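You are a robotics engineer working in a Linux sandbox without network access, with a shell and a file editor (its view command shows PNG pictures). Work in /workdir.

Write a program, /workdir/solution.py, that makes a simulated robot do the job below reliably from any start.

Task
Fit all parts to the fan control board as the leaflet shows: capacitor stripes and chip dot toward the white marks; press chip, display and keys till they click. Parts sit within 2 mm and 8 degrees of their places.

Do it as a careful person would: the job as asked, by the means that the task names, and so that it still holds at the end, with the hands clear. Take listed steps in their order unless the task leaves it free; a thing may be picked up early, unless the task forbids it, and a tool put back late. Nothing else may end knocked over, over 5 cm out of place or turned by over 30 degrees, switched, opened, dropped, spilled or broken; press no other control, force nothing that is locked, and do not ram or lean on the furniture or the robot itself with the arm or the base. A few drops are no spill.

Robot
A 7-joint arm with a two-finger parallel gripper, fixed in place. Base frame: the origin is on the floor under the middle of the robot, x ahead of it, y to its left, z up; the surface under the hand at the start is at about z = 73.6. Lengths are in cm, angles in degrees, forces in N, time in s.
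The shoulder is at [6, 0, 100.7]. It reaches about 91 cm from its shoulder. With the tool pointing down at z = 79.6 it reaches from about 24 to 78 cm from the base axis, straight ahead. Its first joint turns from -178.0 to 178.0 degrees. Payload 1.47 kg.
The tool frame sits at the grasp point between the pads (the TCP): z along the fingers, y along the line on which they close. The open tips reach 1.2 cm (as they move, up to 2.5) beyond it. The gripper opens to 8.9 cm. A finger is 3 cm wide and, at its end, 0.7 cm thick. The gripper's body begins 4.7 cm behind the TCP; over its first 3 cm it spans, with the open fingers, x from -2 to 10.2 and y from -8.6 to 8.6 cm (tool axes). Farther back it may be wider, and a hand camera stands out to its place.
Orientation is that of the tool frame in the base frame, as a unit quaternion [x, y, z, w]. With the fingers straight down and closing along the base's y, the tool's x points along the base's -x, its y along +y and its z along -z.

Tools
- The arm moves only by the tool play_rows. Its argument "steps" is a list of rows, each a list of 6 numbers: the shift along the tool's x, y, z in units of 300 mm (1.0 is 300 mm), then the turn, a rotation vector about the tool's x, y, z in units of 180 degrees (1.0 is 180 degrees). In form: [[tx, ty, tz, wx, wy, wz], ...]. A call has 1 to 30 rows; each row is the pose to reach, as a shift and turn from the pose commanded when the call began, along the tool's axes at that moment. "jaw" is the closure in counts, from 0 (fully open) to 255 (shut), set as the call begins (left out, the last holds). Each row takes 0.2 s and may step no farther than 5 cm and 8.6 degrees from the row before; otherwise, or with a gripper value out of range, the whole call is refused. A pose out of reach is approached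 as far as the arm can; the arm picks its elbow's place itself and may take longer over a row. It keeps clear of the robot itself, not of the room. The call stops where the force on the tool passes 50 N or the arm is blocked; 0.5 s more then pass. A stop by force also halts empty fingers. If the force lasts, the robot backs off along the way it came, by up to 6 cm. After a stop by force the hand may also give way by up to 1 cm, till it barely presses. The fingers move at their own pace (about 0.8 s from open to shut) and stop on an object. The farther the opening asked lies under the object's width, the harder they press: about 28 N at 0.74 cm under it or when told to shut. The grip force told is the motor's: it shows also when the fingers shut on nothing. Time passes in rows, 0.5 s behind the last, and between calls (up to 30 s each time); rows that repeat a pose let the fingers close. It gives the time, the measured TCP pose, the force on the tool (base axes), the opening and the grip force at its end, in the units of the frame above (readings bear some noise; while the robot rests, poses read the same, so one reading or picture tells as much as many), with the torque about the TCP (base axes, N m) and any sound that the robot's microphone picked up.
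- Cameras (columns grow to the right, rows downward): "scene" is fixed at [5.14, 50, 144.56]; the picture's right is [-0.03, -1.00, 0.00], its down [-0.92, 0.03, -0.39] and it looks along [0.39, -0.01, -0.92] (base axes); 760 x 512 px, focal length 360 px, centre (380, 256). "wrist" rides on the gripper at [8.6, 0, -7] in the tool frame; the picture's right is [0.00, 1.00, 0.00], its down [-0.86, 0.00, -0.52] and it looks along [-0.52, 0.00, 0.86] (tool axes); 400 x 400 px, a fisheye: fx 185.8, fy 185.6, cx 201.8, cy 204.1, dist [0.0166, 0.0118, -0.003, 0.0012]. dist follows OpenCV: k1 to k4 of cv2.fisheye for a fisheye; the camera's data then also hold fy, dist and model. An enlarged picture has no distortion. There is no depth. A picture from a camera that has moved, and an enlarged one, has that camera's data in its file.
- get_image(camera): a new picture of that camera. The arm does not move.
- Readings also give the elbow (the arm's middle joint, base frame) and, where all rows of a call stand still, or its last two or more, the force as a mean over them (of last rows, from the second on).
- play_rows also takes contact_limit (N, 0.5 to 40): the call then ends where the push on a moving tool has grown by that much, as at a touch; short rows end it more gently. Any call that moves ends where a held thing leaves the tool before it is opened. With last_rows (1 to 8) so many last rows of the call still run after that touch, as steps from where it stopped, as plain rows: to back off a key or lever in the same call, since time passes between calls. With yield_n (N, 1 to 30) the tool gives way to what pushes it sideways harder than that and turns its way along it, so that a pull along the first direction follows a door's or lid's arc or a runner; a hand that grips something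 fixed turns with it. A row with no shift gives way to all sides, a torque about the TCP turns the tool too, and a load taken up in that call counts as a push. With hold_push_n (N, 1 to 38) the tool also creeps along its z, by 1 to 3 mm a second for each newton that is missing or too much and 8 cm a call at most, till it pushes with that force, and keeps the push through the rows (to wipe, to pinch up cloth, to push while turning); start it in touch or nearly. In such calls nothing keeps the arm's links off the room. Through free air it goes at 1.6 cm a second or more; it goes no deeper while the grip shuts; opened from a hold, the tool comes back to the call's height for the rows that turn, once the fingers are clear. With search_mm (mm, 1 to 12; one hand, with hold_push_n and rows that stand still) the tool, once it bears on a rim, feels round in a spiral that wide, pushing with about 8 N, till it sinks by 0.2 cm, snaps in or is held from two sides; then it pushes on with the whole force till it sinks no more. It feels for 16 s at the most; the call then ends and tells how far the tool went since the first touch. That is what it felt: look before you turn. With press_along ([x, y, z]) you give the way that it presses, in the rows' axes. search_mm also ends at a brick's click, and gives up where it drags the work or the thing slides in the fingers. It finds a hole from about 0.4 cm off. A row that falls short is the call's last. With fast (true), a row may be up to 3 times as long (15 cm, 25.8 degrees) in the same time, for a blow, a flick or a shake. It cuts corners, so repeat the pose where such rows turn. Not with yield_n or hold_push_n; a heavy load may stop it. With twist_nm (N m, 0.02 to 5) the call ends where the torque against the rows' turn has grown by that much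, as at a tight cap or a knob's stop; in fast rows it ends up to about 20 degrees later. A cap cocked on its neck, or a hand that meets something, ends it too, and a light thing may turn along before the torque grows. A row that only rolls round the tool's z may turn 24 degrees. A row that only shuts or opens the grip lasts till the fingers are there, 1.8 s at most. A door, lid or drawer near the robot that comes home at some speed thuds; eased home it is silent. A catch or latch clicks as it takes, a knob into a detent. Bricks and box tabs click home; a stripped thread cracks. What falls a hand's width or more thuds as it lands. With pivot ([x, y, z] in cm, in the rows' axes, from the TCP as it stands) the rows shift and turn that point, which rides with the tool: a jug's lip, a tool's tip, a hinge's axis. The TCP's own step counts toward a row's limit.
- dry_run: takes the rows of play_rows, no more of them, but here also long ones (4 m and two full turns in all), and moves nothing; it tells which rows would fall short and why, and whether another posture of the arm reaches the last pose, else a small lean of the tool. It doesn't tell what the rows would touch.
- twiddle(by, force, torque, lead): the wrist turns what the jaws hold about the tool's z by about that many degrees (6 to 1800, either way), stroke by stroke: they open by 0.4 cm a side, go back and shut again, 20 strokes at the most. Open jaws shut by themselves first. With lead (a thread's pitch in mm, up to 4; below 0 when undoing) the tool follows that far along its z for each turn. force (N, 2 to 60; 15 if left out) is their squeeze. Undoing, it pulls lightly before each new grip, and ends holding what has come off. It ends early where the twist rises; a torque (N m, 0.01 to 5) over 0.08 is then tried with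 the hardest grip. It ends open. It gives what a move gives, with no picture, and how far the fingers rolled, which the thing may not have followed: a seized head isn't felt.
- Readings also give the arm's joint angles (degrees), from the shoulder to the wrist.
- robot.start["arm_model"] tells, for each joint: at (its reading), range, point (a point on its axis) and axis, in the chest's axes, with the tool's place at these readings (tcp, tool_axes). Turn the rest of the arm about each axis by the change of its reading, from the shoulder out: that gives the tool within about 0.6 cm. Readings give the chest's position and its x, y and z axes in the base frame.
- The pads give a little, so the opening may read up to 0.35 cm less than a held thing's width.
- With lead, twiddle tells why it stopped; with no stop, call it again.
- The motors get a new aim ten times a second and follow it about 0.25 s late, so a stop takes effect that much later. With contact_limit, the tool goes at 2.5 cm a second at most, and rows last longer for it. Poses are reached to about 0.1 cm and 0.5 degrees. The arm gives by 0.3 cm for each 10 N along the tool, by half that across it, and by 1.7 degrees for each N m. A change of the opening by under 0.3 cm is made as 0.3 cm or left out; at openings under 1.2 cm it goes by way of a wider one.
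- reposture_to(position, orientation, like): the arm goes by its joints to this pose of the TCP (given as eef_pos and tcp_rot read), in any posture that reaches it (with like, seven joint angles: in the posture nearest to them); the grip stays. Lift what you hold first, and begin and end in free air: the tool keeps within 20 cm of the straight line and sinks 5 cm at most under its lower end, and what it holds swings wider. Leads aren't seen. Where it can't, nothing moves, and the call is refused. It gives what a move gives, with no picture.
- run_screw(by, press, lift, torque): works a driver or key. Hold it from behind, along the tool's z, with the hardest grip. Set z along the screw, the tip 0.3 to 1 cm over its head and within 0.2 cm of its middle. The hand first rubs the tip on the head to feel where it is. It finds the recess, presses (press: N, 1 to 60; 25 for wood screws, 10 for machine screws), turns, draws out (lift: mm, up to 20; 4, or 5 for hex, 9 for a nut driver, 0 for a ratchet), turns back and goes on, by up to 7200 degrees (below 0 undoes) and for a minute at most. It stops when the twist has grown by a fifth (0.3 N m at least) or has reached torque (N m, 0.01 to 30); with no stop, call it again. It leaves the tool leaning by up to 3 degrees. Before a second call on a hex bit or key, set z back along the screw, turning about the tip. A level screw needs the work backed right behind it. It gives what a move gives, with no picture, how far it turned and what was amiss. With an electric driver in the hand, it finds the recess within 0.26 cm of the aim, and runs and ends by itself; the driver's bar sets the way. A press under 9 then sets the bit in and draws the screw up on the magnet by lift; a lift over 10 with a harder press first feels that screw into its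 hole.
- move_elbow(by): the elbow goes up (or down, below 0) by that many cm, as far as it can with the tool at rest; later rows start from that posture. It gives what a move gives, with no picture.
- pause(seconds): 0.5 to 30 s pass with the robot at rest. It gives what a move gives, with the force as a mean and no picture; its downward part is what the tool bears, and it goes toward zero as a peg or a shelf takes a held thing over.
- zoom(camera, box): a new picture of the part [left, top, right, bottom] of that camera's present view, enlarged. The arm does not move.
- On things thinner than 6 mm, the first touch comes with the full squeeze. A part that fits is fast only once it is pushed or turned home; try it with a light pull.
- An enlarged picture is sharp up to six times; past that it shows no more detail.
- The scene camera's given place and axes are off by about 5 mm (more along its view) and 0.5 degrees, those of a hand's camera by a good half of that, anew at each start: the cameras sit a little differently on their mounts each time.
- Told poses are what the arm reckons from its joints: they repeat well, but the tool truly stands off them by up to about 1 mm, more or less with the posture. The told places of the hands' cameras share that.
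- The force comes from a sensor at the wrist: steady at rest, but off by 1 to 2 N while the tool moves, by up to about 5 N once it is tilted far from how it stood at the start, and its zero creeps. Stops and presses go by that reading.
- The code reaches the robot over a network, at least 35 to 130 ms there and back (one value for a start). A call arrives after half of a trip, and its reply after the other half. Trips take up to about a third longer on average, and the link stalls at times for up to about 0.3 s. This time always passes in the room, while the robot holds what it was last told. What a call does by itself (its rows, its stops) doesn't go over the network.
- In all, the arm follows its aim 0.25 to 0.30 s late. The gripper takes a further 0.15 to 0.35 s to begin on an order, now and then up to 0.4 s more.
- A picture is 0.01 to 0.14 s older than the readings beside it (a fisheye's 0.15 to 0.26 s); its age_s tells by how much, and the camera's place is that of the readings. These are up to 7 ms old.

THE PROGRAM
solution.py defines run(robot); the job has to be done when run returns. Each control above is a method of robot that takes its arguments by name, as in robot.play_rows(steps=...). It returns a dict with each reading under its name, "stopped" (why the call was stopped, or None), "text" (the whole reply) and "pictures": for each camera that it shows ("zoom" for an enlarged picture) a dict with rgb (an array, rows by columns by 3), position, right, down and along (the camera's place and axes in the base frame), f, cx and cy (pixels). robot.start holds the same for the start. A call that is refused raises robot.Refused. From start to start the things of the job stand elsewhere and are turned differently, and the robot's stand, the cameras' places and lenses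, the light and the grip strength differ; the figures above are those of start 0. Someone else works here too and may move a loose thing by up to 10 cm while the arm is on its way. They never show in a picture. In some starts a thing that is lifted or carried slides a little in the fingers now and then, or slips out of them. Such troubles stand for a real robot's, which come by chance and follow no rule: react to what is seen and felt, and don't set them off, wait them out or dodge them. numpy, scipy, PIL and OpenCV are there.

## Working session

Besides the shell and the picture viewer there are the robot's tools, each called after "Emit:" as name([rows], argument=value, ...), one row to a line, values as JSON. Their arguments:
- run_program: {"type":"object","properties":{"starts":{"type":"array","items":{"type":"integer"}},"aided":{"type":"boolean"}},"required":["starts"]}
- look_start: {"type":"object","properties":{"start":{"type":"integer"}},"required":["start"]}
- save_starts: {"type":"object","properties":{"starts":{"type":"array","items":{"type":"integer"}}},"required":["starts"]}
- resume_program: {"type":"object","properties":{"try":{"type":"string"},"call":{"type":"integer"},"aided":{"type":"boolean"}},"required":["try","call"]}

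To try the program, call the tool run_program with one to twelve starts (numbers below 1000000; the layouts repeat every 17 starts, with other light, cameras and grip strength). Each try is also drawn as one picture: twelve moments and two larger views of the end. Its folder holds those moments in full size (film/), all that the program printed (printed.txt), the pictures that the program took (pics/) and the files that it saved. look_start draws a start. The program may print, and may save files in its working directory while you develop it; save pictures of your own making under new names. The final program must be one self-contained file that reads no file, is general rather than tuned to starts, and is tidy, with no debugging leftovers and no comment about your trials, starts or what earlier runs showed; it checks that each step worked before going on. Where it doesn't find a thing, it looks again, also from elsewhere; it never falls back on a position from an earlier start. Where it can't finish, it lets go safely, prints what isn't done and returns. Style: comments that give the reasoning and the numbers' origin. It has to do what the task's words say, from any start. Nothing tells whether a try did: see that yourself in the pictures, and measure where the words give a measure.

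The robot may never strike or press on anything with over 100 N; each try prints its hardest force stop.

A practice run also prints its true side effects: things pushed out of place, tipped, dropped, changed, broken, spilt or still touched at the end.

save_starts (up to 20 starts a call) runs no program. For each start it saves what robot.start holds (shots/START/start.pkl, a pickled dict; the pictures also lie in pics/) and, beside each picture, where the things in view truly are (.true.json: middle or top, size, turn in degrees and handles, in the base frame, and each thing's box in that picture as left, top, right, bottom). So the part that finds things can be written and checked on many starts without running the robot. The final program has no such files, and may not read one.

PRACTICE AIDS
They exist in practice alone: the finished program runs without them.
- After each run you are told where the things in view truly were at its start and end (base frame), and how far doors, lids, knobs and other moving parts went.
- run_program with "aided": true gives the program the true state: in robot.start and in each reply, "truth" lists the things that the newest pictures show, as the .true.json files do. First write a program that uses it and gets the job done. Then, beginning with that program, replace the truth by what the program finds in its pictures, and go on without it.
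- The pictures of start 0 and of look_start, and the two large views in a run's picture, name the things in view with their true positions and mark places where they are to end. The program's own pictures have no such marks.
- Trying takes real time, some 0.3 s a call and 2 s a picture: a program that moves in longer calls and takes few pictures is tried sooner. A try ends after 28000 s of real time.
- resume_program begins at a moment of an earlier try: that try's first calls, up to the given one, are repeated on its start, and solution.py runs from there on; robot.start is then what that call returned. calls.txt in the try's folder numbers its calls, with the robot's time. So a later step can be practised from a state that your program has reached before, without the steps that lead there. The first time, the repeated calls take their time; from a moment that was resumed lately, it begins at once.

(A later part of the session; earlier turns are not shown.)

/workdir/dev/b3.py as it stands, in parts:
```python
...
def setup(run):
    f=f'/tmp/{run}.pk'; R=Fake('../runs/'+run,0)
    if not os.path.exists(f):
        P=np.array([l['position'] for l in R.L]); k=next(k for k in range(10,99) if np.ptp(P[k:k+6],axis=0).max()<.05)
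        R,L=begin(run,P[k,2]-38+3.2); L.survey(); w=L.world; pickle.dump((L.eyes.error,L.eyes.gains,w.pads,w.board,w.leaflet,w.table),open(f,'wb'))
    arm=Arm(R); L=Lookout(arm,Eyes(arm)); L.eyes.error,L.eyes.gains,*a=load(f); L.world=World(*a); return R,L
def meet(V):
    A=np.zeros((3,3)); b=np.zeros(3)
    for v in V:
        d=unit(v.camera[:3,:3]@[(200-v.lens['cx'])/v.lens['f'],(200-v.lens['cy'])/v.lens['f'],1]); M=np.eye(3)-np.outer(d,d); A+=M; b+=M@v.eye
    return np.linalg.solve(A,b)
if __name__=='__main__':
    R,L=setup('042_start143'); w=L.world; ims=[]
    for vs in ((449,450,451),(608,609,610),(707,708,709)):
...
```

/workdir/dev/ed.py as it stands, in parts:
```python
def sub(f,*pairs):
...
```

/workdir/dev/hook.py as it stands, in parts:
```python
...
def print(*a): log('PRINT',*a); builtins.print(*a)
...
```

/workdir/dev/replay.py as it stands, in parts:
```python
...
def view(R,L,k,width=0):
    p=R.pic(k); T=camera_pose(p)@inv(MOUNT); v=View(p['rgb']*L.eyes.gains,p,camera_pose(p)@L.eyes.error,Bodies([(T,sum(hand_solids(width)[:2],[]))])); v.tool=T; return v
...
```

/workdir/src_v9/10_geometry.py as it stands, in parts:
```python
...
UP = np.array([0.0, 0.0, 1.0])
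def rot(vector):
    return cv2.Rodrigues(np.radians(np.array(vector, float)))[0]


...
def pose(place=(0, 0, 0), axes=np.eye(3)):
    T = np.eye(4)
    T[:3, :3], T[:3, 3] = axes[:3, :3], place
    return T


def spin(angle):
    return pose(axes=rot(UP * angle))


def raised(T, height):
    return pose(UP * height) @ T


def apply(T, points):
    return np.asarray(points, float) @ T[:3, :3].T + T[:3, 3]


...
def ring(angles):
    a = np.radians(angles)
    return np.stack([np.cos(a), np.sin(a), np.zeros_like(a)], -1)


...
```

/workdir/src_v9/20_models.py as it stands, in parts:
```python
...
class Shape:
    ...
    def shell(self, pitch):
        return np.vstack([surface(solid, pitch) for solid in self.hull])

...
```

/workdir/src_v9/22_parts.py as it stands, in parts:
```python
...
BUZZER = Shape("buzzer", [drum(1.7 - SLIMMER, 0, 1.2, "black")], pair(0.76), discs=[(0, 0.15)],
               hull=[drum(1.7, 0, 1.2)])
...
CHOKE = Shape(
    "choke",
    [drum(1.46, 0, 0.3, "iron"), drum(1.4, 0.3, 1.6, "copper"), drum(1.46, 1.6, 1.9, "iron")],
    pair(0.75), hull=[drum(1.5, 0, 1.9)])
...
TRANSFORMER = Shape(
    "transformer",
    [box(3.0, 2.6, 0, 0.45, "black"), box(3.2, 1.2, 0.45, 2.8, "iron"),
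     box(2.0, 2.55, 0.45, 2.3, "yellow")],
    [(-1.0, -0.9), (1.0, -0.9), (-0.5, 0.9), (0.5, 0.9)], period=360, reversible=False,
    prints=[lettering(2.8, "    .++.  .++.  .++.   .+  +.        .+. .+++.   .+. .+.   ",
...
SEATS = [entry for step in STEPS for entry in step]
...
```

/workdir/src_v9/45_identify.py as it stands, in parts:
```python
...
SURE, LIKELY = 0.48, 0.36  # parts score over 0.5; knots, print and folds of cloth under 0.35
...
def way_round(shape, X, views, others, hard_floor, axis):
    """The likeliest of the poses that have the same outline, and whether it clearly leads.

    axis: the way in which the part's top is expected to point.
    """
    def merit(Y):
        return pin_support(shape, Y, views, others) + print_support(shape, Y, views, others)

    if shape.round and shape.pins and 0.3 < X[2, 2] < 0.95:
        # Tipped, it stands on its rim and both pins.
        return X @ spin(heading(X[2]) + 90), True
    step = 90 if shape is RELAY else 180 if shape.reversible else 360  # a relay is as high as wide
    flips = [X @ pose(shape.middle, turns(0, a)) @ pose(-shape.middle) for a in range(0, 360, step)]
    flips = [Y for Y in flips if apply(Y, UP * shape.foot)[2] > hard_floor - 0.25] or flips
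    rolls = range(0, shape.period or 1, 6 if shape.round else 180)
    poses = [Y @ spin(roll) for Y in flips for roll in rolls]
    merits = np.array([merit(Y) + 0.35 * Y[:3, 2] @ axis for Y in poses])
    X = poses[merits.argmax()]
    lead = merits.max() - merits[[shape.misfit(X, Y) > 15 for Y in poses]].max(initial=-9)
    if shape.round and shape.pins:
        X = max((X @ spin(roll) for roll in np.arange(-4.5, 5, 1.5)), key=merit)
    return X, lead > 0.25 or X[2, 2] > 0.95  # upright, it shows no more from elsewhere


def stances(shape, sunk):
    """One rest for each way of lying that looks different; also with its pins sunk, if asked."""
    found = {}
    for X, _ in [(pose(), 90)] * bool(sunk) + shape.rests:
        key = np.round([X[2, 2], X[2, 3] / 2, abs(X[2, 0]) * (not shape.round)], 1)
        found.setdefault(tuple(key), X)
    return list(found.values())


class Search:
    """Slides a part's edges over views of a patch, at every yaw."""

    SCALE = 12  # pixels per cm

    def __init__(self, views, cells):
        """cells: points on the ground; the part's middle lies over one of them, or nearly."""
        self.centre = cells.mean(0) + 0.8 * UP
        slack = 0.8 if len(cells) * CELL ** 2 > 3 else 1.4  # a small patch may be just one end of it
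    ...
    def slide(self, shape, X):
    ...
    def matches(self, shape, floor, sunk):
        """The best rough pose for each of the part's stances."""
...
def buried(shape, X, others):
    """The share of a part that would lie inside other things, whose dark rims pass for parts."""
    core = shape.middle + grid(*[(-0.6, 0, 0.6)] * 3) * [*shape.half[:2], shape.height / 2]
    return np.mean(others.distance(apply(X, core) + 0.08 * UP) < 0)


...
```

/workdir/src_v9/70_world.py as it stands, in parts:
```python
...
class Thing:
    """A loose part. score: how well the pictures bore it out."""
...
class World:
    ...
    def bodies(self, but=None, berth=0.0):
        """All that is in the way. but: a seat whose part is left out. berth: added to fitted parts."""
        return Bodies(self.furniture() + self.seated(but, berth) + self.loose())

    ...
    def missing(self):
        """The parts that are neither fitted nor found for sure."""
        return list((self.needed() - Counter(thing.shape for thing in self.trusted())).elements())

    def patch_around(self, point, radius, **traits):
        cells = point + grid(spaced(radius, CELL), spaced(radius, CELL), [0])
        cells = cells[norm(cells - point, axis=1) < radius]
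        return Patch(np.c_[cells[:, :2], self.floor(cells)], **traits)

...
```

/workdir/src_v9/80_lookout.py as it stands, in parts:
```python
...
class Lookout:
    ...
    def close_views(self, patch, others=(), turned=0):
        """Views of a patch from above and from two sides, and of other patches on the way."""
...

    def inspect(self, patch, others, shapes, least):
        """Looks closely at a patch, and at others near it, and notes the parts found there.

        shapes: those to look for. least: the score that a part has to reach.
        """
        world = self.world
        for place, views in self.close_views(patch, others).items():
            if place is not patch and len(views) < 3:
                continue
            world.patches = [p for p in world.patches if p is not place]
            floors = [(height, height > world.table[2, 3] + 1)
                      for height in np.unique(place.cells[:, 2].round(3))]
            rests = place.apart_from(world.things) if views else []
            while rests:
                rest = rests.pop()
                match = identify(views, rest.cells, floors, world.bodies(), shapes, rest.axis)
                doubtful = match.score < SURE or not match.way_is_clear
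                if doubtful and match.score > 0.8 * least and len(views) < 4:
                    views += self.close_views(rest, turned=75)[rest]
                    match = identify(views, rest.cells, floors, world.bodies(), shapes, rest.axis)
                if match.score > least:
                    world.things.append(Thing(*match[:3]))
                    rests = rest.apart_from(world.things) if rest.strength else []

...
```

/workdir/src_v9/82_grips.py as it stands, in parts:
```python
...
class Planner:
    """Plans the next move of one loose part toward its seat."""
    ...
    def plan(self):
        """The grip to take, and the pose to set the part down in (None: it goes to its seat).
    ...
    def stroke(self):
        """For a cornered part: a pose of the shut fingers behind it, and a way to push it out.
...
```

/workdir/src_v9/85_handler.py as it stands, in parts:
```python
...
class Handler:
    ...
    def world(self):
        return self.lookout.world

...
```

```bash
cd /workdir && cat src/20_models.py && sed -n 1,403p src/82_grips.py
```

```text
# ---------------------------------------------------------------------------
# Shapes. A part's frame lies in the middle of the face that it sits on, z up, pins
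# below; x runs along the board, toward the white marks, once the part is fitted.
# ---------------------------------------------------------------------------

PIN_LENGTH, PIN_RADIUS = 0.5, 0.045
BEVEL = 0.015  # edges are rounded, so they show this far inside


def surface(solid, pitch, rim=True):
    """Points over a solid's faces; with rim, its edges and corners are among them."""
    def steps(half):
        if rim:
            return np.linspace(-half, half, int(np.ceil(2 * half / pitch)) + 1)
        return spaced(half, pitch)

    x, y, z = solid.half
    ends = grid(steps(x), steps(y), (-z, z))
    if solid.round:
        around = ring(spaced(180, min(np.degrees(pitch / x), 90))) * x
        faces = [ends[norm(ends[:, :2], axis=1) < 0.85 * x]] + [around + UP * h for h in steps(z)]
    else:
        faces = [ends, grid((-x, x), steps(y), steps(z)), grid(steps(x), (-y, y), steps(z))]
    return np.unique(np.vstack(faces).round(4), axis=0) + solid.centre


class Shape:
    """Boxes and drums with marks on them, and the edges that these show a camera."""

    def __init__(self, name, solids, pins=(), discs=(), lines=(), prints=(), stripe=0,
                 period=180, reversible=True, hull=None, pitch=0.13):
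        """pins: x, y. discs: x, radius (on the top). lines: pairs of points.
        prints: marks that tell which way round the part is.
        stripe: half angle of a stripe on the +x side.
        period: the turn about z after which the part fits again (0: any turn).
        reversible: whether its outline is much the same upside down.
        hull: the solids that fingers meet, where these differ from those seen.
        pitch: the spacing of points along the edges.
        """
        self.name, self.solids, self.pitch = name, solids, pitch
        self.prints, self.stripe, self.period = prints, stripe, period
        self.pins = [drum(2 * PIN_RADIUS, -PIN_LENGTH, 0, None, x, y) for x, y in pins]
        self.hull = (hull or solids) + self.pins
        self.round, self.reversible = solids[0].round, reversible
        self.half = np.max([np.abs(s.centre[:2]) + s.half[:2] for s in solids], 0)
        self.height = max(s.centre[2] + s.half[2] for s in solids)
        self.foot = min(s.centre[2] - s.half[2] for s in self.hull)
        self.middle = UP * self.height / 2
        self.radius = np.hypot(self.half[0] if self.round else norm(self.half),
                               self.height / 2 - self.foot)
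        self.bodies = Bodies([(pose(), solids)])
        edges = [self.real_edges(s) for s in solids] + [self.line(a, b) for a, b in lines]
        for x, radius in discs:
            out = ring(spaced(180, np.degrees(pitch / radius)))
            edges.append((out * radius + [x, 0, self.height], np.cross(UP, out)))
        self.points, self.tangents = (np.vstack(e) for e in zip(*edges))

    def shell(self, pitch):
        return np.vstack([surface(solid, pitch) for solid in self.hull])

    def misfit(self, A, B):
        """The angle between two poses, leaving out turns that don't matter for this part."""
        if not self.period:
            return angle_between(A[:3, 2], B[:3, 2])
        return min(norm(rotvec(inv(A) @ B @ spin(roll))) for roll in range(0, 360, self.period))

    def line(self, a, b, pitch=None):
        a, b = np.array(a, float), np.array(b, float)
        steps = spaced(norm(b - a) / 2, pitch or self.pitch)[:, None]
        return (a + b) / 2 + steps * unit(b - a), np.ones_like(steps) * unit(b - a)

    def real_edges(self, solid):
        """Points and tangents on a solid's edges, save those buried or flush in its like."""
        rows = []
        if solid.round:
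            out = ring(spaced(180, np.degrees(self.pitch / solid.half[0])))
            rows = [((n + side * UP) * solid.half, n, side * UP) for n in out for side in (-1, 1)]
        else:
            for k, s, t in product(range(3), (-1, 1), (-1, 1)):
                along, n, m = np.roll(np.eye(3), -k, 0) * [[1], [s], [t]]
                rows += [((n + m) * solid.half + along * d, n, m)
                         for d in spaced(solid.half[k], self.pitch)]
        points, n, m = (np.array(column) for column in zip(*rows))
        points = points + solid.centre
        colours = np.array([str(s.colour) for s in self.solids])
        around = []
        for s, t in ((1, 1), (1, -1), (-1, 1)):
            d = self.bodies.distances(points + 0.01 * (s * n + t * m))
            around.append(np.where(d.min(0) < 0, colours[d.argmin(0)], ""))
        filled = (np.array(around) != "").sum(0)
        flush = (filled == 1) & (np.array(around) == str(solid.colour)).any(0)
        keep = (filled < 3) & ~flush
        points -= BEVEL * (n + m) * (filled == 0)[:, None]
        return points[keep], np.cross(n, m)[keep]

    def limbs(self, solid, eye, pitch=None, short=0.0):
        """The two lines along which a drum's side turns away from the eye."""
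        toward = (eye - solid.centre)[:2]
        off = np.degrees(np.arccos(min(1.0, solid.half[0] / (norm(toward) + 1e-9))))
        sides = solid.centre + ring(heading(toward) + np.array([-off, off])) * solid.half[0]
        return [self.line(p - UP * (solid.half[2] - short), p + UP * solid.half[2], pitch)
                for p in sides]

    def edges(self, X, eye):
        """Points and tangents (base frame) of the edges that the part shows at pose X."""
        eye = apply(inv(X), eye)
        edges = [(self.points, self.tangents)]
        edges += [e for pin in self.pins for e in self.limbs(pin, eye, 0.07, short=0.15)]
        edges += [e for s in self.solids if s.round for e in self.limbs(s, eye)]
        for p in ring(np.array([-1, 1]) * self.stripe) * self.half[0] if self.stripe else ():
            if angle_between(p, (eye - p) * [1, 1, 0]) < 70:
                edges.append(self.line(p + 0.3 * UP, p + (self.height - 0.1) * UP))
        points, tangents = (np.vstack(e) for e in zip(*edges))
        seen = ~self.bodies.hide(eye, points, -BEVEL - 0.008)
        return apply(X, points[seen]), tangents[seen] @ X[:3, :3].T

    def skin(self, X, eye):
        """Points (base frame) that fill the part's outline evenly, and the colour at each."""
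        eye = apply(inv(X), eye)
        steps = spaced(self.radius, self.radius / 9)
        ends = self.middle + grid(steps, steps, [0]) @ rot(swing(UP, eye - self.middle)).T
        entries = self.bodies.entries(eye, ends, -0.04)
        hit = np.isfinite(entries.min(0))
        points = eye + (ends - eye)[hit] * entries.min(0)[hit, None]
        colours = np.array([s.colour for s in self.solids], object)[entries.argmin(0)[hit]]
        if self.stripe:
            lid = (norm(points[:, :2], axis=1) < 0.73 * self.half[0]) & (points[:, 2] > 1)
            colours[lid | (np.abs(heading(points.T)) < self.stripe) & (points[:, 2] > 0.1)] = "silver"
        return apply(X, points), colours

    @cached_property
    def rests(self):
        """Poses in which the part stays on a level floor, each with the tilt that upsets it."""
        corners = []
        for s in self.hull:
            flat = ring(spaced(180, 15)) if s.round else grid((-1, 1), (-1, 1), [0])
            corners += [s.centre + (flat * (s.half[0] > PIN_RADIUS) + side * UP) * s.half
                        for side in (-1, 1)]
        corners = np.vstack(corners) - self.middle
        found = []
        for face in np.unique(ConvexHull(corners).equations.round(4), axis=0):
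            R = rot(swing(face[:3] + [0, 1e-6, 0], -UP))
            foot = corners[np.abs(corners @ face[:3] + face[3]) < 0.002] @ R[:2].T
            upset = heading([-face[3], -ConvexHull(foot).equations[:, 2].max()])
            if upset > 6:
                found.append((pose(-UP * face[3] - R @ self.middle, R), upset))
        return found


# ---------------------------------------------------------------------------
# Choosing grips. A lying part is taken with the hand leaning one way and stood up with it
# leaning the other way; where no grip suits both ends, the part is set down in between.
# ---------------------------------------------------------------------------

PLAY = 0.35        # least room between an open finger and the part
CLEARANCE = 0.13   # least room between a finger and anything else
BERTH = 0.25       # and this much more around fitted parts, which tilt at a touch
HOVER = 5.0        # height from which the hand goes straight down
STEEPEST_LEAN = 66  # beyond this the wrist meets the table
TRANSFER = 2.0     # cost of picking a part up once more
LEVER_TURN = 44    # tipped this far over its own rim, a part has its pins out of the foam
# These parts are too squat to be turned far between fingers 3 cm wide. They are let go at the
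# first tilt, past their balance, and tip on to the second. The third angle tells which side
# is down: flat parts go over an end, where their balance is steepest (82 and 72 degrees).
TIPPING = {**dict.fromkeys((WHITE_KEY, RED_KEY, BUZZER), [(25, 0, 0), (110, 90, 0)]),
           CHIP: [(70, 0, side) for side in (90, 270)] + [(25, 0, side) for side in (0, 180)],
           DISPLAY: [(55, 0, side) for side in (90, 270)] + [(25, 0, side) for side in (0, 180)]}
Grip = namedtuple("Grip", "cost tool width")  # tool: its pose in the part's frame
# A pose of the part, and for each grip direction how deep the fingers can go and at what cost.
Place = namedtuple("Place", "pose depths costs")


@lru_cache(maxsize=4)
class Grips:
    """All ways to pinch a shape: directions x offsets across the fingers x depths of the tips.

    Offsets and depths count from the part's middle.
    """

    OFFSETS, DEPTHS = np.arange(-1.2, 1.21, 0.3), np.arange(-1.2, 1.31, 0.05)

    def __init__(self, shape, roll):
        """roll: the direction of the first closing axis, which is free on a round part."""
        self.shape = shape
        points = shape.shell(0.25) - shape.middle
        frames = [leaning(roll + 90 + a) for a in range(0, 180, 15 if shape.round else 90)]
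        rows = []
        for frame in frames + [turns(2, roll) @ turns(0, 90)] * bool(shape.foot == 0):
            axes, along = frame @ turns(1, np.arange(0, 360, 5)), points @ frame[:, 1]
            width, contacts = np.ptp(along), points[along > along.max() - 0.04]
            if shape.round and frame[2, 1] < 0.5:
                width = 2 * shape.half[0]
                contacts = grid([0], [0], np.linspace(-0.5, 0.5, 12) * shape.height)
            rows.append((axes, self.hold_costs(contacts, axes), np.full(len(axes), width)))
        self.axes, self.costs, self.widths = map(np.concatenate, zip(*rows))
        self.least = np.minimum.accumulate(self.costs, axis=2)

    def hold_costs(self, contacts, axes):
        """A deep bite keeps the part from slipping out, a wide contact keeps it from turning."""
        across, deep = ((contacts @ axes[..., k].T)[..., None, None] for k in (0, 2))
        insets = np.minimum(np.float32(FINGER_WIDTH / 2 - np.abs(across - self.OFFSETS[:, None])),
                            np.float32(self.DEPTHS - deep)) - PAD_SETBACK
        shares = np.clip(insets / 0.15 + 0.5, 1e-6, 1)
        means = np.tensordot(shares / shares.sum(0), np.c_[contacts, (contacts ** 2).sum(1)], (0, 0))
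        spread = np.sqrt(np.abs(means[..., 3] - (means[..., :3] ** 2).sum(-1)))
        off_centre = np.einsum("nkdi,ni->nkd", means[..., :3], axes[..., 0]) - self.OFFSETS[:, None]
        bite = insets.max(0)
        costs = (0.1 / np.clip(bite, 0.01, 0.9) ** 2 + 0.3 / (np.minimum(spread, 0.7) + 0.1)
                 + 0.2 * off_centre ** 2 + 0.1 * self.DEPTHS)
        return np.where(bite > 0.13, costs, np.inf)

    def place(self, X, floor, bodies=None, easy_lean=65):
        """How deep the fingers can go with the part at X; a lean of easy_lean costs one."""
        middle, axes = apply(X, self.shape.middle), X[:3, :3] @ self.axes
        lean = angle_between(axes[..., 2], -UP)
        x, y, z = axes[:, 2].T[..., None]
        outer = self.widths[:, None] / 2 + PLAY + FINGER_END
        room = (middle[2] - floor - CLEARANCE + x * self.OFFSETS
                - np.abs(x) * FINGER_WIDTH / 2 - np.abs(y) * outer)
        able = (lean < STEEPEST_LEAN) & (np.abs(y[:, 0]) < 0.55)
        depths = np.where(able[:, None], room / np.maximum(-z, 0.1), -9)
        if bodies:
            # Grid points just inside the bodies stand for them, each as a ball that fills them.
            points = grid(spaced(4.5, 0.25), spaced(4.5, 0.25), np.arange(0.12, 4.5, 0.25))
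            points[:, 2] += floor - middle[2]
            inside = -bodies.distance(points + middle, 0.5)
            shell = (inside > 0) & (inside < 0.26)
            points, margin = points[shell], inside[shell] + CLEARANCE
            for n in np.flatnonzero(able):
                across, out, deep = (points @ axes[n]).T
                out = np.abs(out) - self.widths[n] / 2
                # The finger grows thicker 1.7 and 3.6 cm behind its tip.
                behind = np.select([out < -margin] + [out < PLAY + t + margin for t in (0.7, 1.15, 2.4)],
                                   [99, 0, 1.7, 3.6], 99)
                hit = np.abs(across - self.OFFSETS[:, None]) < FINGER_WIDTH / 2 + margin
                limits = np.where(hit, deep + behind - margin, 9).min(1, initial=9)
                depths[n] = np.minimum(depths[n], limits)
        return Place(X, depths, (lean / easy_lean) ** 2 + 4 * y[:, 0] ** 2)

    def between(self, a, b):
        """The grips that the fingers have room for at both places, cheapest first."""
        last = np.searchsorted(self.DEPTHS, np.minimum(a.depths, b.depths)) - 1
        costs = np.take_along_axis(self.least, last[..., None], 2)[..., 0]
        costs = np.where(last < 0, np.inf, costs + (a.costs + b.costs)[:, None])
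        for n in np.argsort(costs.min(1))[:np.isfinite(costs).any(1).sum()]:
            k, width = costs[n].argmin(), self.widths[n]
            depth = self.DEPTHS[self.costs[n, k, :last[n, k] + 1].argmin()]
            tool = (pose(self.shape.middle, self.axes[n])
                    @ pose([self.OFFSETS[k], 0, depth - tip_reach(width)]))
            for side in (0, 180):
                yield Grip(costs[n, k], tool @ spin(side), width)


def effort(tool, width, bodies, margin=0.15):
    """The strain of working at a tool pose and above it; infinite if the arm can't.

    Plans keep a margin, which small errors may use up later.
    """
    total, joints = 0.0, None
    for T in (raised(tool, HOVER), tool):
        joints, strain = best_posture(T, like=joints)
        if strain > 3.5 - 8 * margin:
            return np.inf
        gap = body_gap(bodies, T, width + 2 * PLAY, joints)
        if gap < 0.25 + margin or any(finger_gap(bodies, T, width + play) < margin - 0.2
                                      for play in (0, 2 * PLAY)):
< truncated lines 269-276 >
... tool[:3, 1]
    z = unit(UP - y * y[2])
    return np.c_[np.cross(y, z), y, z]


def tipped(tool, width, angle):
    """The tool tipped sideways over a finger's lowest corner; toward its y if above zero."""
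    corners = apply(tool, grid([-FINGER_WIDTH / 2, FINGER_WIDTH / 2],
                               [np.sign(angle) * (width / 2 + FINGER_END)], [tip_reach(width)]))
    corner = corners[corners[:, 2].argmin()]
    return pose(corner, rot(-angle * sliding_axes(tool)[:, 0])) @ pose(-corner) @ tool


class Planner:
    """Plans the next move of one loose part toward its seat."""

    def __init__(self, world, thing, seat, tried=()):
        """tried: the tool's poses at earlier picks of this part."""
        self.world, self.thing, self.tried = world, thing, tried
        self.bodies, self.pad = world.bodies(berth=BERTH), world.foam_under(thing)
        self.floor = world.floor(thing.centre)[0] if self.pad is None else self.pad[2, 3] + FOAM_HEIGHT
        # The height of the ground was felt, so it is known better than that of what lies on it.
        gap = apply(thing.pose, thing.shape.shell(0.25))[:, 2].min() - self.floor
        if abs(gap) < 0.15:
            thing.pose = raised(thing.pose, -gap)
        shape, X = thing.shape, thing.pose
        roll = round(heading(X[2]) + 90) if shape.round and abs(X[2, 2]) < 0.98 else 0
        self.grips = Grips(shape, roll)
        self.seats = [world.board @ pose(seat) @ spin(a) for a in range(0, 360, shape.period or 90)]
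        steady = 25 if shape is CHIP else 9.5  # on its side, the chip falls over its own legs
        # A drum lies on any line of its side; those under a closing axis are the useful ones.
        self.rests = [X @ spin(heading(X[2]) - 15 * round(heading(X[2]) / 15) - roll)
                      if shape.round and abs(X[2, 2]) < 0.1 else X
                      for X, upset in shape.rests if upset > steady or shape.round]
        if shape in CLICKING and X[2, 2] > -0.9:  # these gain nothing by being laid on their backs
            self.rests = [X for X in self.rests if X[2, 2] > -0.9]
        self.releases = list(self.rests)

        def tilted(angle, side):
            axes = turns(0, -angle) @ turns(2, side - roll)
            return pose(-UP * (shape.shell(0.25) @ axes[2]).min(), axes)

        for release, rest, side in TIPPING.get(shape, ()):
            self.releases.append(tilted(release, side))
            self.rests.append(tilted(rest, side))

    def effort(self, tool, width):
        """What has been tried before costs extra, so that a failure is not simply repeated."""
        repeats = sum(norm((tool - T)[:3, 3]) < 1.5 and norm(rotvec(tool @ inv(T))) < 12
                      for T in self.tried)
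        return effort(tool, width, self.bodies) + 1.5 * repeats

    def best_grip(self, a, b, fixed):
        """The best grip between two places; the arm is only tried at the fixed ones."""
        best = Grip(np.inf, None, None)
        ground = Bodies([(pose(), TABLE.hull)])
        for grip in self.grips.between(a, b):
            if grip.cost + 0.2 >= best.cost:
                break
            cost = grip.cost
            for place in (a, b):
                tool = place.pose @ grip.tool
                if any(place is other for other in fixed):
                    cost += self.effort(tool, grip.width) if cost < best.cost else 0
                elif ground.distance(apply(tool, hand_points(4.0)[1])).min() < 0.8:
                    cost = np.inf
            best = min(best, grip._replace(cost=cost), key=lambda entry: entry.cost)
        return best

    def plan(self):
        """The grip to take, and the pose to set the part down in (None: it goes to its seat).

        Flat parts can only be turned over if they are let go a little above the table.
        """
        drops = (0.0, 0.7, 1.2, 2.4) if self.tried else (0.0, 0.7)
        plans = [plan for plan in map(self.search, drops) if plan]
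        return min(plans, key=lambda plan: plan[0])[1:] if plans else self.haul()

    def search(self, drop):
        """The cheapest way, with up to two stops: its cost, first grip and first stop."""
        thing, grips = self.thing, self.grips
        # The tips may graze the foam, which gives half as much bite again on a chip.
        on_foam = abs(self.floor - self.world.table[2, 3] - FOAM_HEIGHT) < 0.01
        start = grips.place(thing.pose, self.floor - 0.1 * on_foam, self.bodies)
        lift = 0.1 * (thing.shape in CLICKING)  # these are let go before they are home
        fixed = [start] + [grips.place(raised(X, lift), self.world.board[2, 3], self.bodies, 38)
                           for X in self.seats]
        sources = fixed + [grips.place(X, 0.0) for X in self.rests]
        places = fixed + [grips.place(raised(X, drop), 0.0) for X in self.releases]
        first_rest = len(fixed)

        def toll(i, j):
            """Moves that may lead nowhere are not tried for long: putting a part down as it lay,
            or a drum rolled, which tends to roll back."""
            a, b = sources[i].pose[2, :3], places[j].pose[2, :3]
            if angle_between(a, b) < 10:
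                return TRANSFER + (j >= first_rest) * len(self.tried) ** 2
            rolled = thing.shape.round and np.hypot(a[2], b[2]) < 0.1
            return TRANSFER + rolled * (1 + 2 * len(self.tried))

        @lru_cache(maxsize=None)
        def hoped(i, j):
            return next(grips.between(sources[i], places[j]), Grip(np.inf, None, None)).cost

        @lru_cache(maxsize=None)
        def proven(i, j):
            return self.best_grip(sources[i], places[j], fixed)

        # Best first: a way is costed by the fingers alone, and by the arm only once it leads.
        queue = [(0.0, False, (0,))]
        for _ in range(400):
            if not queue:
                break
            cost, checked, way = heappop(queue)
            legs = list(zip(way, way[1:]))
            if np.isinf(cost):
                break
            if not 0 < way[-1] < first_rest:
                for j in range(1 if legs or thing.roll_known else first_rest,
                               len(places) if len(legs) < 2 else first_rest):
                    heappush(queue, (cost + toll(way[-1], j) + hoped(way[-1], j), False, (*way, j)))
            elif not checked:
                heappush(queue, (sum(toll(*leg) + proven(*leg).cost for leg in legs), True, way))
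            elif len(legs) == 1:
                return cost, proven(*legs[0]), None
            else:
                release, rest = places[way[1]].pose, sources[way[1]].pose
                first, second = proven(*legs[0]), proven(*legs[1])
                second = second._replace(tool=inv(release) @ rest @ second.tool)
                target = self.stage(release, [first, second])
                if target is not None:
                    return cost + 4 * drop, first, target
        return None

    def pinches(self):
        """Grips with level jaws on whatever faces, edges or rims lie opposite each other."""
        thing = self.thing
        shape, room = thing.shape, thing.centre[2] - self.floor - CLEARANCE
        points = shape.shell(0.12)
        on_pin, points = points[:, 2] < -0.1, apply(thing.pose, points) - thing.centre
        first = heading(thing.pose[:3, np.abs(thing.pose[2, :3]).argmin()])
        for azimuth, lean, offset, short in product(
                first + np.arange(0, 360, 10), range(0, 51, 5), Grips.OFFSETS, (0, 0.3, 0.6)):
            axes = leaning(azimuth, lean)
            x, _, z = axes[2]
            depth = (room + x * (offset - FINGER_WIDTH / 2)) / -z - short
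            across, out, deep = (points @ axes).T
            inset = np.minimum(FINGER_WIDTH / 2 - np.abs(across - offset), depth - deep)
            low, high = out[inset > -0.15].min(initial=0), out[inset > -0.15].max(initial=0)
            a, b = ((np.abs(out - end) < 0.03) & (inset > 0.25) for end in (low, high))
            if a.any() and b.any() and high - low > 1:
                skew = np.hypot(across[a, None] - across[b], deep[a, None] - deep[b]).min()
                cost = (10 * skew / (high - low) + 0.4 / min(inset[a].max(), inset[b].max())
                        + 0.5 * abs(across[a | b].mean()) + on_pin[a | b].any() + (lean / 65) ** 2)
                tool = (inv(thing.pose) @ pose(thing.centre, axes)
                        @ pose([offset, (low + high) / 2, depth - tip_reach(high - low)]))
                yield from (Grip(cost, tool @ spin(side), high - low) for side in (0, 180))

    def haul(self):
        """A part too far out or too hemmed in is first fetched, as it lies, to an open spot."""
        thing, best = self.thing, Grip(7.0, None, None)
        for grip in sorted(self.pinches(), key=lambda entry: entry.cost):
            if grip.cost < best.cost:
                tool = thing.pose @ grip.tool
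                tight = finger_gap(self.bodies, tool, grip.width + 2 * PLAY) < CLEARANCE / 2
                cost = grip.cost + self.effort(tool, grip.width) + 3 * tight
                best = min(best, grip._replace(cost=cost), key=lambda entry: entry.cost)
        return best, self.parking(best)

    def parking(self, grip):
        """An open spot for the part, as it lies, that the arm can serve with a grip."""
        X = self.thing.pose
        lowest = apply(X, self.thing.shape.shell(0.25))[:, 2].min()
        target = self.stage(raised(X, -lowest), [grip]) if grip.width else None
        if target is None:
            raise Cornered("no grip suits it")
        return target

    def escapes(self, walls):
        """In each direction, the way along the ground that best frees the part, and its cost."""
        thing = self.thing
        around = self.world.patch_around(thing.centre, 3.5).cells[::7]
        around[:, 2] = self.floor + 0.3

        def cost(way):
            """The share of the ground around it that is built on or past an edge, and the length."""
            return np.mean(np.abs(self.bodies.distance(around + way) - 0.3) > 0.05) + 0.02 * norm(way)

        for step in ring(heading(self.world.board[:3, 0]) + np.arange(0, 360, 10)):
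            ways = list(takewhile(lambda way: buried(thing.shape, pose(way) @ thing.pose, walls) < 0.05,
                                  np.outer(range(1, 12), step)))
            if len(ways) > 2:
                way = min(ways[2:], key=cost)
                yield way, cost(way)

    def stroke(self):
        """For a cornered part: a pose of the shut fingers behind it, and a way to push it out.

        Loose parts in its way are pushed aside.
        """
        thing, best = self.thing, (np.inf, None, None)
        walls = Bodies(self.world.furniture() + self.world.seated(berth=BERTH))
        points = apply(thing.pose, thing.shape.shell(0.25)) - thing.centre
        # At the greater height the tips pass over the rims of the pads and of the board's holder.
        for (way, cost), height, aside, twist in product(
                sorted(self.escapes(walls), key=lambda entry: entry[1]), (0.2, 0.58),
                (0, -0.2, 0.2, -0.45, 0.45), (90, 270, 0, 180)):
            cost += 0.1 * abs(aside)
            if cost < best[0]:
                back = (points @ -unit(way)).max() + (FINGER_END if twist % 180 else FINGER_WIDTH / 2)
                tool = (pose([*thing.centre[:2], self.floor + height], leaning(heading(way)))
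                        @ pose([-back - 0.2, aside, -tip_reach(0)]) @ spin(twist))
                tools = [pose(share * way) @ tool for share in np.linspace(0, 1, 5)]
                gap = min(finger_gap(self.bodies, tool, 0), *(finger_gap(walls, T, 0) for T in tools))
                cost += 2 * max(CLEARANCE - gap, 0)
                if cost < best[0] and all(effort(T, -2 * PLAY, walls, 0.05) < np.inf for T in tools):
                    best = (cost, tool, way)
        if best[0] > 1.2:
            raise Trouble("the fingers can neither grip it nor push it clear")
        return best[1:]

    def lever(self):
        """For a part that sticks in the foam: a grip with the tips on the foam, and the angle by
        which the hand has room to tip it over.

        Tipped along the slits and toward the middle of the pad, it moves the pad least.
        """
        shape, X, pad = self.thing.shape, self.thing.pose, self.pad
        best = (np.inf, None, 0)
        for yaw, lean, twist, side in product(range(0, 360, 15 if shape.round else 90),
                                              (0, 5, 10, 20), (0, 180), (-1, 1)):
            axes = leaning(heading((pad if shape.round else X)[:3, 0]) + yaw, lean)
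            width = np.ptp(apply(X, shape.shell(0.25)) @ axes[:, 1])
            # A leaning finger bites deepest next to its lower corner.
            tool = (pose([*self.thing.centre[:2], self.floor + 0.5 * axes[2, 0]], axes)
                    @ pose([min(lean, 1), 0, -tip_reach(width)]) @ spin(twist))
            way = side * tool[:3, 1]
            cost = lean / 4 + 3 * abs(way @ pad[:3, 1]) + 0.1 * way @ (X - pad)[:3, 3]
            for angle in np.array([1, 0, 0.5]) * side * LEVER_TURN:
                if cost < best[0]:
                    cost += self.effort(raised(tipped(tool, width, angle), 0.3), width)
            best = min(best, (cost, Grip(cost, inv(X) @ tool, width), side * LEVER_TURN),
                       key=lambda entry: entry[0])
        if np.isinf(best[0]):
            raise Trouble("it sticks in the foam, and there is no room to lever it out")
        return best[1:]

    @cached_property
    def free_spots(self):
        """Open places on the table, well within reach and away from its edge, best first."""
        world = self.world
        spots = table_plan(world, 2.0)[3:-3, 3:-3].reshape(-1, 3)
        reach = norm((spots - SHOULDER)[:, :2], axis=1)
        spots = spots[(reach > 36) & (reach < 66)]
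        above = Bodies(world.furniture()[1:] + world.loose())
        room = above.distance(spots + 0.3 * UP, 8.0)
        merit = room - 0.08 * norm(spots - self.thing.centre, axis=1) - 99 * (room < 3.5)
        found = []
        while len(found) < 10 and merit.max() > -50:
            found.append(spots[merit.argmax()])
            merit[norm(spots - found[-1], axis=1) < 6] = -99
        return found

    def stage(self, rest, grips):
        """A pose on the table, in the given rest, at which the arm can work with all the grips."""
        best = (np.inf, None)
        for rank, spot in enumerate(self.free_spots):
            for yaw in range(0, 360, 20):
                X = spin(yaw) @ rest
                X[:3, 3] += spot - apply(X, self.thing.shape.middle) * [1, 1, 0]
                cost = 0.1 * rank
                for grip in grips:
                    cost += effort(X @ grip.tool, grip.width + 1, self.bodies) if cost < best[0] else 0
                best = min(best, (cost, X), key=lambda entry: entry[0])
            if best[0] < 0.1 * rank + 0.5 * len(grips):
                break
        return best[1]
```

View /workdir/v/a.png

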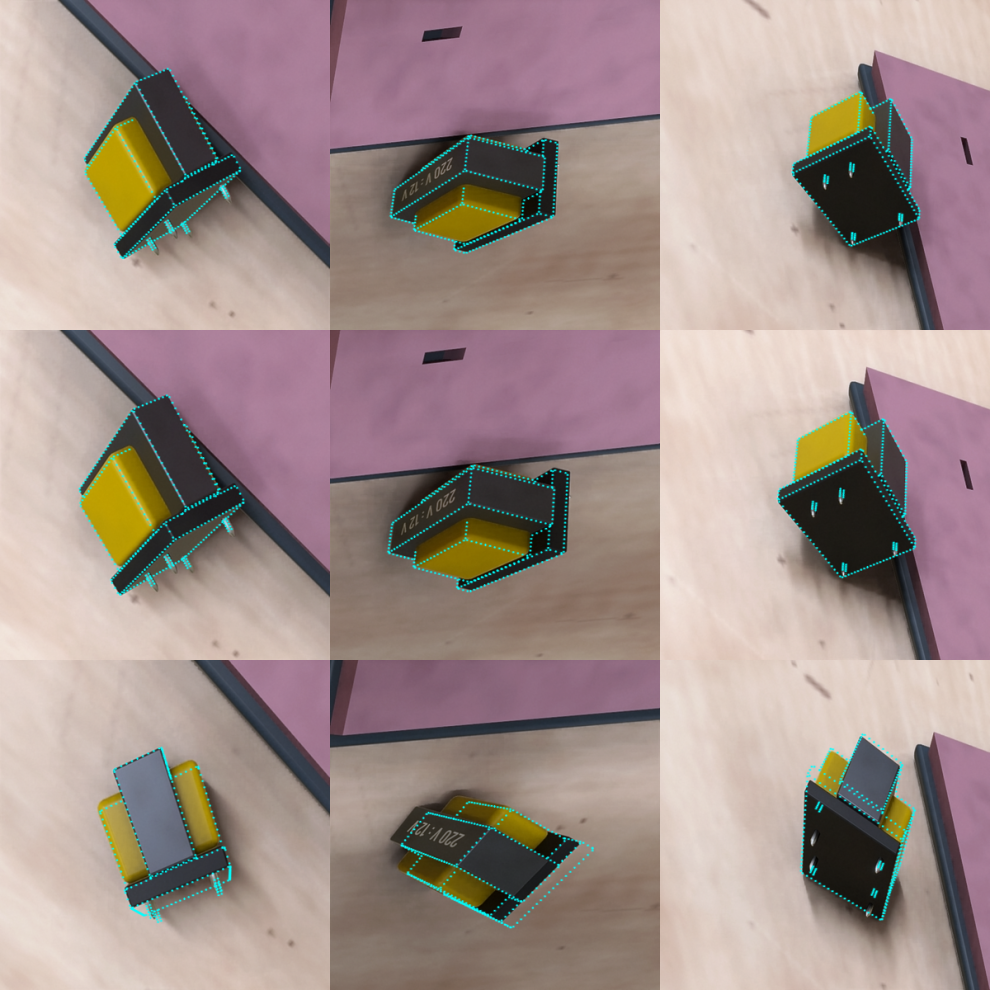

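```bash
cd /workdir && cat src/70_world.py | sed -n 1,125p && cat dev/replay.py dev/ed.py && sed -n 1,60p src/10_geometry.py
```

```text
# ---------------------------------------------------------------------------
# What is known of the table
# ---------------------------------------------------------------------------

class Thing:
    """A loose part. score: how well the pictures bore it out."""

    def __init__(self, score, shape, X):
        self.score, self.shape, self.pose = score, shape, X

    @property
    def roll_known(self):
        """Only their pins tell how the buzzer and the choke are turned."""
        return self.shape not in (BUZZER, CHOKE) or self.pose[2, 2] < 0.95

    @property
    def centre(self):
        return apply(self.pose, self.shape.middle)


class Patch:
    """Ground on which something may lie.

    cells: points over it. strength: its contrast. axis: where the part's top likely points.
    """

    def __init__(self, cells, strength=0.0, axis=UP):
        self.cells, self.strength, self.axis = cells, strength, axis
        self.centre = cells.mean(0) + 0.8 * UP
        self.radius = norm((cells - self.centre)[:, :2], axis=1).max() + 0.2

    def apart_from(self, things):
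        """What the things leave unexplained, if a part could lie there: no patch or one."""
        bodies = Bodies([(thing.pose, thing.shape.hull) for thing in things])
        cells = self.cells[bodies.distance(self.cells + 0.55 * UP) > 0.6]
        return [Patch(cells, self.strength, self.axis)] if len(cells) * CELL ** 2 > 0.6 else []


class World:
    def __init__(self, pads, board, leaflet, table):
        self.pads, self.board, self.leaflet, self.table = pads, board, leaflet, table
        self.bench = bench_frame(pads)
        self.clutter = []  # drums on the table over whatever else lies there
        self.patches = []  # not yet looked at closely, likeliest first
        self.things = []
        self.fitted = {}   # for a seat's place: its part's shape and pose in the board's frame

    def set_height(self, height):
        for X, above in (*((X, 0) for X in (self.table, self.bench, *self.pads)),
                         (self.board, BOARD_HEIGHT), (self.leaflet, LEAFLET_STANCE[2, 3])):
            X[2, 3] = height + above

    def grounds(self):
        """What parts may lie on."""
        return [(self.table, TABLE.hull), (self.board, BOARD.hull), *((X, PAD.hull) for X in self.pads)]

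    def furniture(self, clutter=True):
        return self.grounds() + [STAND, (self.leaflet, LEAFLET.hull),
                                 (self.leaflet @ inv(LEAFLET_STANCE), LEAFLET_STAND),
                                 (self.table, WALLS + self.clutter * clutter)]

    def seated(self, but=None, berth=0.0):
        return [(self.board @ X, [solid._replace(half=solid.half + berth) for solid in shape.hull])
                for shape, X in self.fitted.values() if X is not but]

    def loose(self):
        return [(thing.pose, thing.shape.hull) for thing in self.things]

    def bodies(self, but=None, berth=0.0):
        """All that is in the way. but: a seat whose part is left out. berth: added to fitted parts."""
        return Bodies(self.furniture() + self.seated(but, berth) + self.loose())

    def obstacles(self):
        """The bodies, and the tallest part on each patch."""
        unknown = [(pose(p.centre), [drum(2 * min(p.radius, 2), -0.8, 2.2)]) for p in self.patches]
        return Bodies(self.furniture() + self.seated() + self.loose() + unknown)

    def foam_under(self, thing):
        """The pad that a part's pins may be sunk in, if any."""
        X = thing.pose
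        pad = min(self.pads, key=lambda pad: norm((pad - X)[:3, 3]))
        sunk = thing.shape.pins and X[2, 2] > 0.8 and abs((X - pad)[2, 3] - FOAM_HEIGHT) < 0.65
        return pad if sunk else None

    def forget(self, point, radius):
        """The loose parts around a point may have been shifted."""
        self.things = [thing for thing in self.things if norm((thing.centre - point)[:2]) > radius]

    def on_board(self, thing):
        return thing.centre[2] > self.board[2, 3]

    def open_seats(self):
        return [(shape, place) for shape, place in SEATS if place not in self.fitted]

    def needed(self):
        return Counter(shape for shape, _ in self.open_seats())

    def best(self, shape):
        """The likeliest loose parts of a shape, as many as are needed."""
        things = [thing for thing in self.things if thing.shape is shape]
        return sorted(things, key=lambda thing: -thing.score)[:self.needed()[shape]]

    def trusted(self):
        return [thing for shape in self.needed() for thing in self.best(shape) if thing.score > SURE]

    def missing(self):
        """The parts that are neither fitted nor found for sure."""
        return list((self.needed() - Counter(thing.shape for thing in self.trusted())).elements())

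    def patch_around(self, point, radius, **traits):
        cells = point + grid(spaced(radius, CELL), spaced(radius, CELL), [0])
        cells = cells[norm(cells - point, axis=1) < radius]
        return Patch(np.c_[cells[:, :2], self.floor(cells)], **traits)

    def floor(self, points):
        """Heights of the ground under the points."""
        points = np.reshape(points, (-1, 3))
        heights = np.full(len(points), self.table[2, 3])
        for X, solids in self.grounds()[1:]:
            top = solids[0]
            over = (np.abs(apply(inv(X), points)[:, :2]) < top.half[:2]).all(1)
            heights[over] = X[2, 3] + top.centre[2] + top.half[2]
        return heights
"""Runs the looking part of the program on the pictures that a try took (no robot)."""
from common import *
import re
class Fake:
    class Refused(Exception): pass
    def __init__(s,d,top):
        s.d=d; s.top=top; fs=sorted(glob.glob(d+'/pics/*_zoom.json'),key=lambda f:int(os.path.basename(f).split('_')[0]))
        s.fs=fs; s.L=[json.load(open(f)) for f in fs]; s.k=0
        s.w=json.load(open(sorted(f for f in glob.glob(d+'/pics/0*_wrist.json'))[0]))
        s.T=camera_pose(s.w)@inv(MOUNT); s.q=best_posture(s.T,True)[0]; s.width=8.87; s.start=s.r(); s.miss=0
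    def r(s,**k): return dict({'eef_pos':s.T[:3,3],'tcp_rot':Rotation.from_matrix(s.T[:3,:3]).as_quat(),'joint angles':s.q,'width':s.width,'grip_force':0,'wrist_force':[0,0,0]},**k)
    def get_image(s,camera): return {'pictures':{'wrist':s.w}}
    def pause(s,seconds): return s.r()
    def reposture_to(s,position,like,orientation): s.q=np.array(like); s.T=forward(s.q)[0]; return s.r()
    def play_rows(s,steps,jaw=None,contact_limit=None):
        if jaw is not None: s.width=8.87*(1-jaw/255)
        x=np.array(steps[-1]); s.T=s.T@pose(x[:3]*30,rot(x[3:]*180)); low=s.top-(s.T[2,3]-tip_reach(s.width))
        if low>0: s.T=raised(s.T,low)
        s.q=best_posture(s.T,True)[0]; return s.r(stopped='touch' if low>0 else None)
    def pic(s,k): return dict(s.L[k],rgb=cv2.imread(s.fs[k][:-4]+'png')[...,::-1].copy(),n=k)
    def zoom(s,camera,box):
        C=s.T@MOUNT; u=(np.array(box[:2])+box[2:])/2-[s.w['cx'],s.w['cy']]; a=norm(u)/s.w['f']; w=C[:3,:3]@np.r_[unit(u)*np.sin(a),np.cos(a)]
        c=np.array([norm(C[:3,3]-l['position'])+angle_between(w,np.array(l['along'])+np.array(l['right'])*(200-l['cx'])/l['f']+np.array(l['down'])*(200-l['cy'])/l['f'])/3+.002*abs(k-s.k) for k,l in enumerate(s.L)])
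        s.k=int(c.argmin()); s.miss=c.min(); return {'pictures':{'zoom':s.pic(s.k)}}
def begin(run,top):
    R=Fake('../runs/'+run,top); arm=Arm(R); L=Lookout(arm,Eyes(arm)); L.discover(); L.calibrate(); return R,L
def view(R,L,k,width=0):
    p=R.pic(k); T=camera_pose(p)@inv(MOUNT); v=View(p['rgb']*L.eyes.gains,p,camera_pose(p)@L.eyes.error,Bodies([(T,sum(hand_solids(width)[:2],[]))])); v.tool=T; return v
def showing(R,L,point,least=8):
    out=[]
    for k,l in enumerate(R.L):
        p=apply(inv(camera_pose(l)@L.eyes.error),point); u=to_pixels(l,p)
        if p[2]>0 and (u>20).all() and (u<380).all() and l['f']/p[2]>least: out.append((k,round(l['f']/p[2])))
    return out
def sheet(ims,c,f='../v/a.png'):
    ims=list(ims)
    while len(ims)%c: ims.append(0*ims[0])
    cv2.imwrite(f,np.vstack([np.hstack(ims[i:i+c]) for i in range(0,len(ims),c)])[...,::-1])
def tile(v,c,half=3,size=200,text='',im=None):
    im=cv2.resize(crop(v,u8(v.rgb) if im is None else im,c,half),(size,size),interpolation=cv2.INTER_CUBIC); cv2.putText(im,str(text),(3,16),0,.5,(0,0,255),2); return im
def sub(f,*pairs):
    import glob
    f=glob.glob('/workdir/src/'+f+'*')[0] if f[0].isdigit() else '/workdir/'+f
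    s=open(f).read()
    for a,b in zip(pairs[::2],pairs[1::2]):
        if '...>' in a:
            h,t=a.split('...>'); assert s.count(h)==1,(f,h,s.count(h)); i=s.index(h); j=s.index(t,i+len(h))+len(t) if t else len(s); s=s[:i]+b+s[j:]
        else:
            assert s.count(a)==1,(f,a,s.count(a)); s=s.replace(a,b)
    open(f,'w').write(s)


# ---------------------------------------------------------------------------
# Geometry. Lengths are cm, angles degrees, poses 4 x 4 matrices.
# ---------------------------------------------------------------------------

inv, norm = np.linalg.inv, np.linalg.norm
UP = np.array([0.0, 0.0, 1.0])


def rot(vector):
    return cv2.Rodrigues(np.radians(np.array(vector, float)))[0]


def turns(axis, angles):
    """Rotation matrices about the x, y or z axis (0, 1, 2), one for each angle."""
    a = np.radians(angles)
    i, j = (axis + 1) % 3, (axis + 2) % 3
    R = np.zeros(np.shape(a) + (3, 3))
    R[..., axis, axis] = 1
    R[..., i, i] = R[..., j, j] = np.cos(a)
    R[..., j, i], R[..., i, j] = np.sin(a), -np.sin(a)
    return R


def wrap(angle):
    return (angle + 180) % 360 - 180


def rotvec(matrix):
    return Rotation.from_matrix(matrix[:3, :3]).as_rotvec(degrees=True)


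def pose(place=(0, 0, 0), axes=np.eye(3)):
    T = np.eye(4)
    T[:3, :3], T[:3, 3] = axes[:3, :3], place
    return T


def spin(angle):
    return pose(axes=rot(UP * angle))


def raised(T, height):
    return pose(UP * height) @ T


def apply(T, points):
    return np.asarray(points, float) @ T[:3, :3].T + T[:3, 3]


def unit(v):
    return v / np.maximum(norm(v, axis=-1, keepdims=True), 1e-9)


def heading(v):
    return np.degrees(np.arctan2(v[1], v[0]))


def angle_between(a, b):
```

```bash
cd /workdir/dev && cp -r ../src ../src_v9b && python3 - <<'EOF'
from ed import sub
sub('45',
'''    if shape.round and shape.pins and 0.3 < X[2, 2] < 0.95:
''','''    if shape in (BUZZER, CHOKE) and 0.3 < X[2, 2] < 0.95:
''',
'''    return list(found.values())

''','''    return list(found.values())


def propped_stances(shape, sunk):
    """The stances tilted each way, as when a part has fallen against a rim or another part."""
    points = shape.shell(0.6)
    for X, way, tilt in product(stances(shape, sunk), ring(np.arange(0, 360, 90)), (20, 40)):
        X = pose(axes=rot(tilt * way)) @ X
        yield raised(X, -apply(X, points)[:, 2].min())

''',
'''    def matches(self, shape, floor, sunk):...>key=lambda match: match.score)
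''','''    def match(self, shape, stance, floor):
        """The best rough pose of a part in a stance."""
        span = 360 if abs(stance[2, 2]) < 0.99 else 1 if shape.round else 180
        tried = []
        for yaw in range(0, span, 9):
            X = spin(yaw) @ stance
            X[:3, 3] += [*(self.centre - apply(X, shape.middle))[:2], floor]
            tried.append(self.slide(shape, X))
        return max(tried, key=lambda match: match.score)
''',
'''def identify(views, cells, floors, others, shapes, axis):...>others) < 0.3]
''','''def identify(views, cells, floors, others, shapes, axis, ways=stances):
    """The part that a patch most likely is.

    floors: heights, each with whether it takes pins. ways: gives the stances to try.
    """
    search = Search(views, cells)
    rough = [(search.match(shape, stance, floor), floor - 9 * sunk)
             for shape in filter(search.may_be, shapes)
             for floor, sunk in floors for stance in ways(shape, sunk)]
    rough = [entry for entry in rough if buried(*entry[0][1:3], others) < 0.3]
''')
sub('80',
'''                match = identify(views, rest.cells, floors, world.bodies(), shapes, rest.axis)
                doubtful...>                if match.score > least:
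''','''                match = self.recognise(views, rest, floors, shapes)
                doubtful = match.score < SURE or not match.way_is_clear
                if doubtful and match.score > 0.8 * least and len(views) < 4:
                    views += self.close_views(rest, turned=75)[rest]
                    match = self.recognise(views, rest, floors, shapes)
                if match.score > least:
''',
'''    def inspect(self, patch, others, shapes, least):
''','''    def recognise(self, views, patch, floors, shapes):
        """The likeliest part on a patch. One that has gone missing may also lie propped up;
        as that allows many more poses, it has to fit clearly better."""
        scene, lost = (views, patch.cells, floors, self.world.bodies()), self.world.missing()
        match = identify(*scene, shapes, patch.axis)
        if match.score < SURE and self.lost_at is not None and len(lost) < 3:
            propped = identify(*scene, lost, patch.axis, propped_stances)
            if propped.score > max(SURE, 1.2 * match.score):
                return propped
        return match

    def inspect(self, patch, others, shapes, least):
''')
EOF
cat > b5.py <<'EOF'
from b3 import *
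R,L=setup('042_start143'); w=L.world; ims=[]
for sh,pl in SEATS:
    if sh is TRANSFORMER: break
    w.fitted[pl]=(sh,pose(pl))
for vs in ((449,450,451),(608,609,610),(707,708,709)):
    V=[view(R,L,k,3.9) for k in vs]; pa=w.patch_around(meet(V),2.0)
    floors=[(h,h>w.table[2,3]+1) for h in np.unique(pa.cells[:,2].round(3))]
    t=time.time(); m=identify(V,pa.cells,floors,w.bodies(),[TRANSFORMER],UP,propped_stances)
    print(vs,round(time.time()-t,1),m.score,*((m.way_is_clear,apply(m.pose,m.shape.middle),m.pose[2,:3]) if m.shape else ()))
    P=Planner(w,Thing(*m[:3]),pl)
    t=time.time()
    try:
        g,rest=P.plan(); T=m.pose@g.tool
        print('  plan',round(time.time()-t,1),g.cost,g.width,'closing (part axes)',g.tool[:3,1],'z',T[:3,2],'tcp-mid',g.tool[:3,3]-TRANSFORMER.middle, None if rest is None else rest[2,:3])
    except Exception as e: print('  ',repr(e)); print(P.stroke())
EOF
python3 b5.py
```

```text
(449, 450, 451) 7.3 0.561852837742375 True [13.749 48.455 76.179] [-0.729  0.661 -0.178]
  plan 4.7 2.529285359748315 3.6785366493391436 closing (part axes) [-0.106 -0.366 -0.925] z [ 0.  0. -1.] tcp-mid [ 0.218  1.253 -0.69 ] [-0.729  0.661 -0.178]
(608, 609, 610) 7.6 0.5707752837590804 True [13.74  48.455 76.17 ] [-0.726  0.664 -0.178]
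  plan 5.1 2.5472084550192076 3.678821954023484 closing (part axes) [-0.107 -0.365 -0.925] z [-0.  0. -1.] tcp-mid [ 0.221  1.255 -0.688] [-0.726  0.664 -0.178]
(707, 708, 709) 4.5 0.4299200980708438 False [12.273 47.258 76.273] [ 0.979  0.013 -0.205]
  plan 0.2 1.9725862741899123 2.6000000000000005 closing (part axes) [0. 1. 0.] z [ 0.166 -0.646 -0.745] tcp-mid [ 2.516 -0.     1.106] [ 0. -0.  1.]
```

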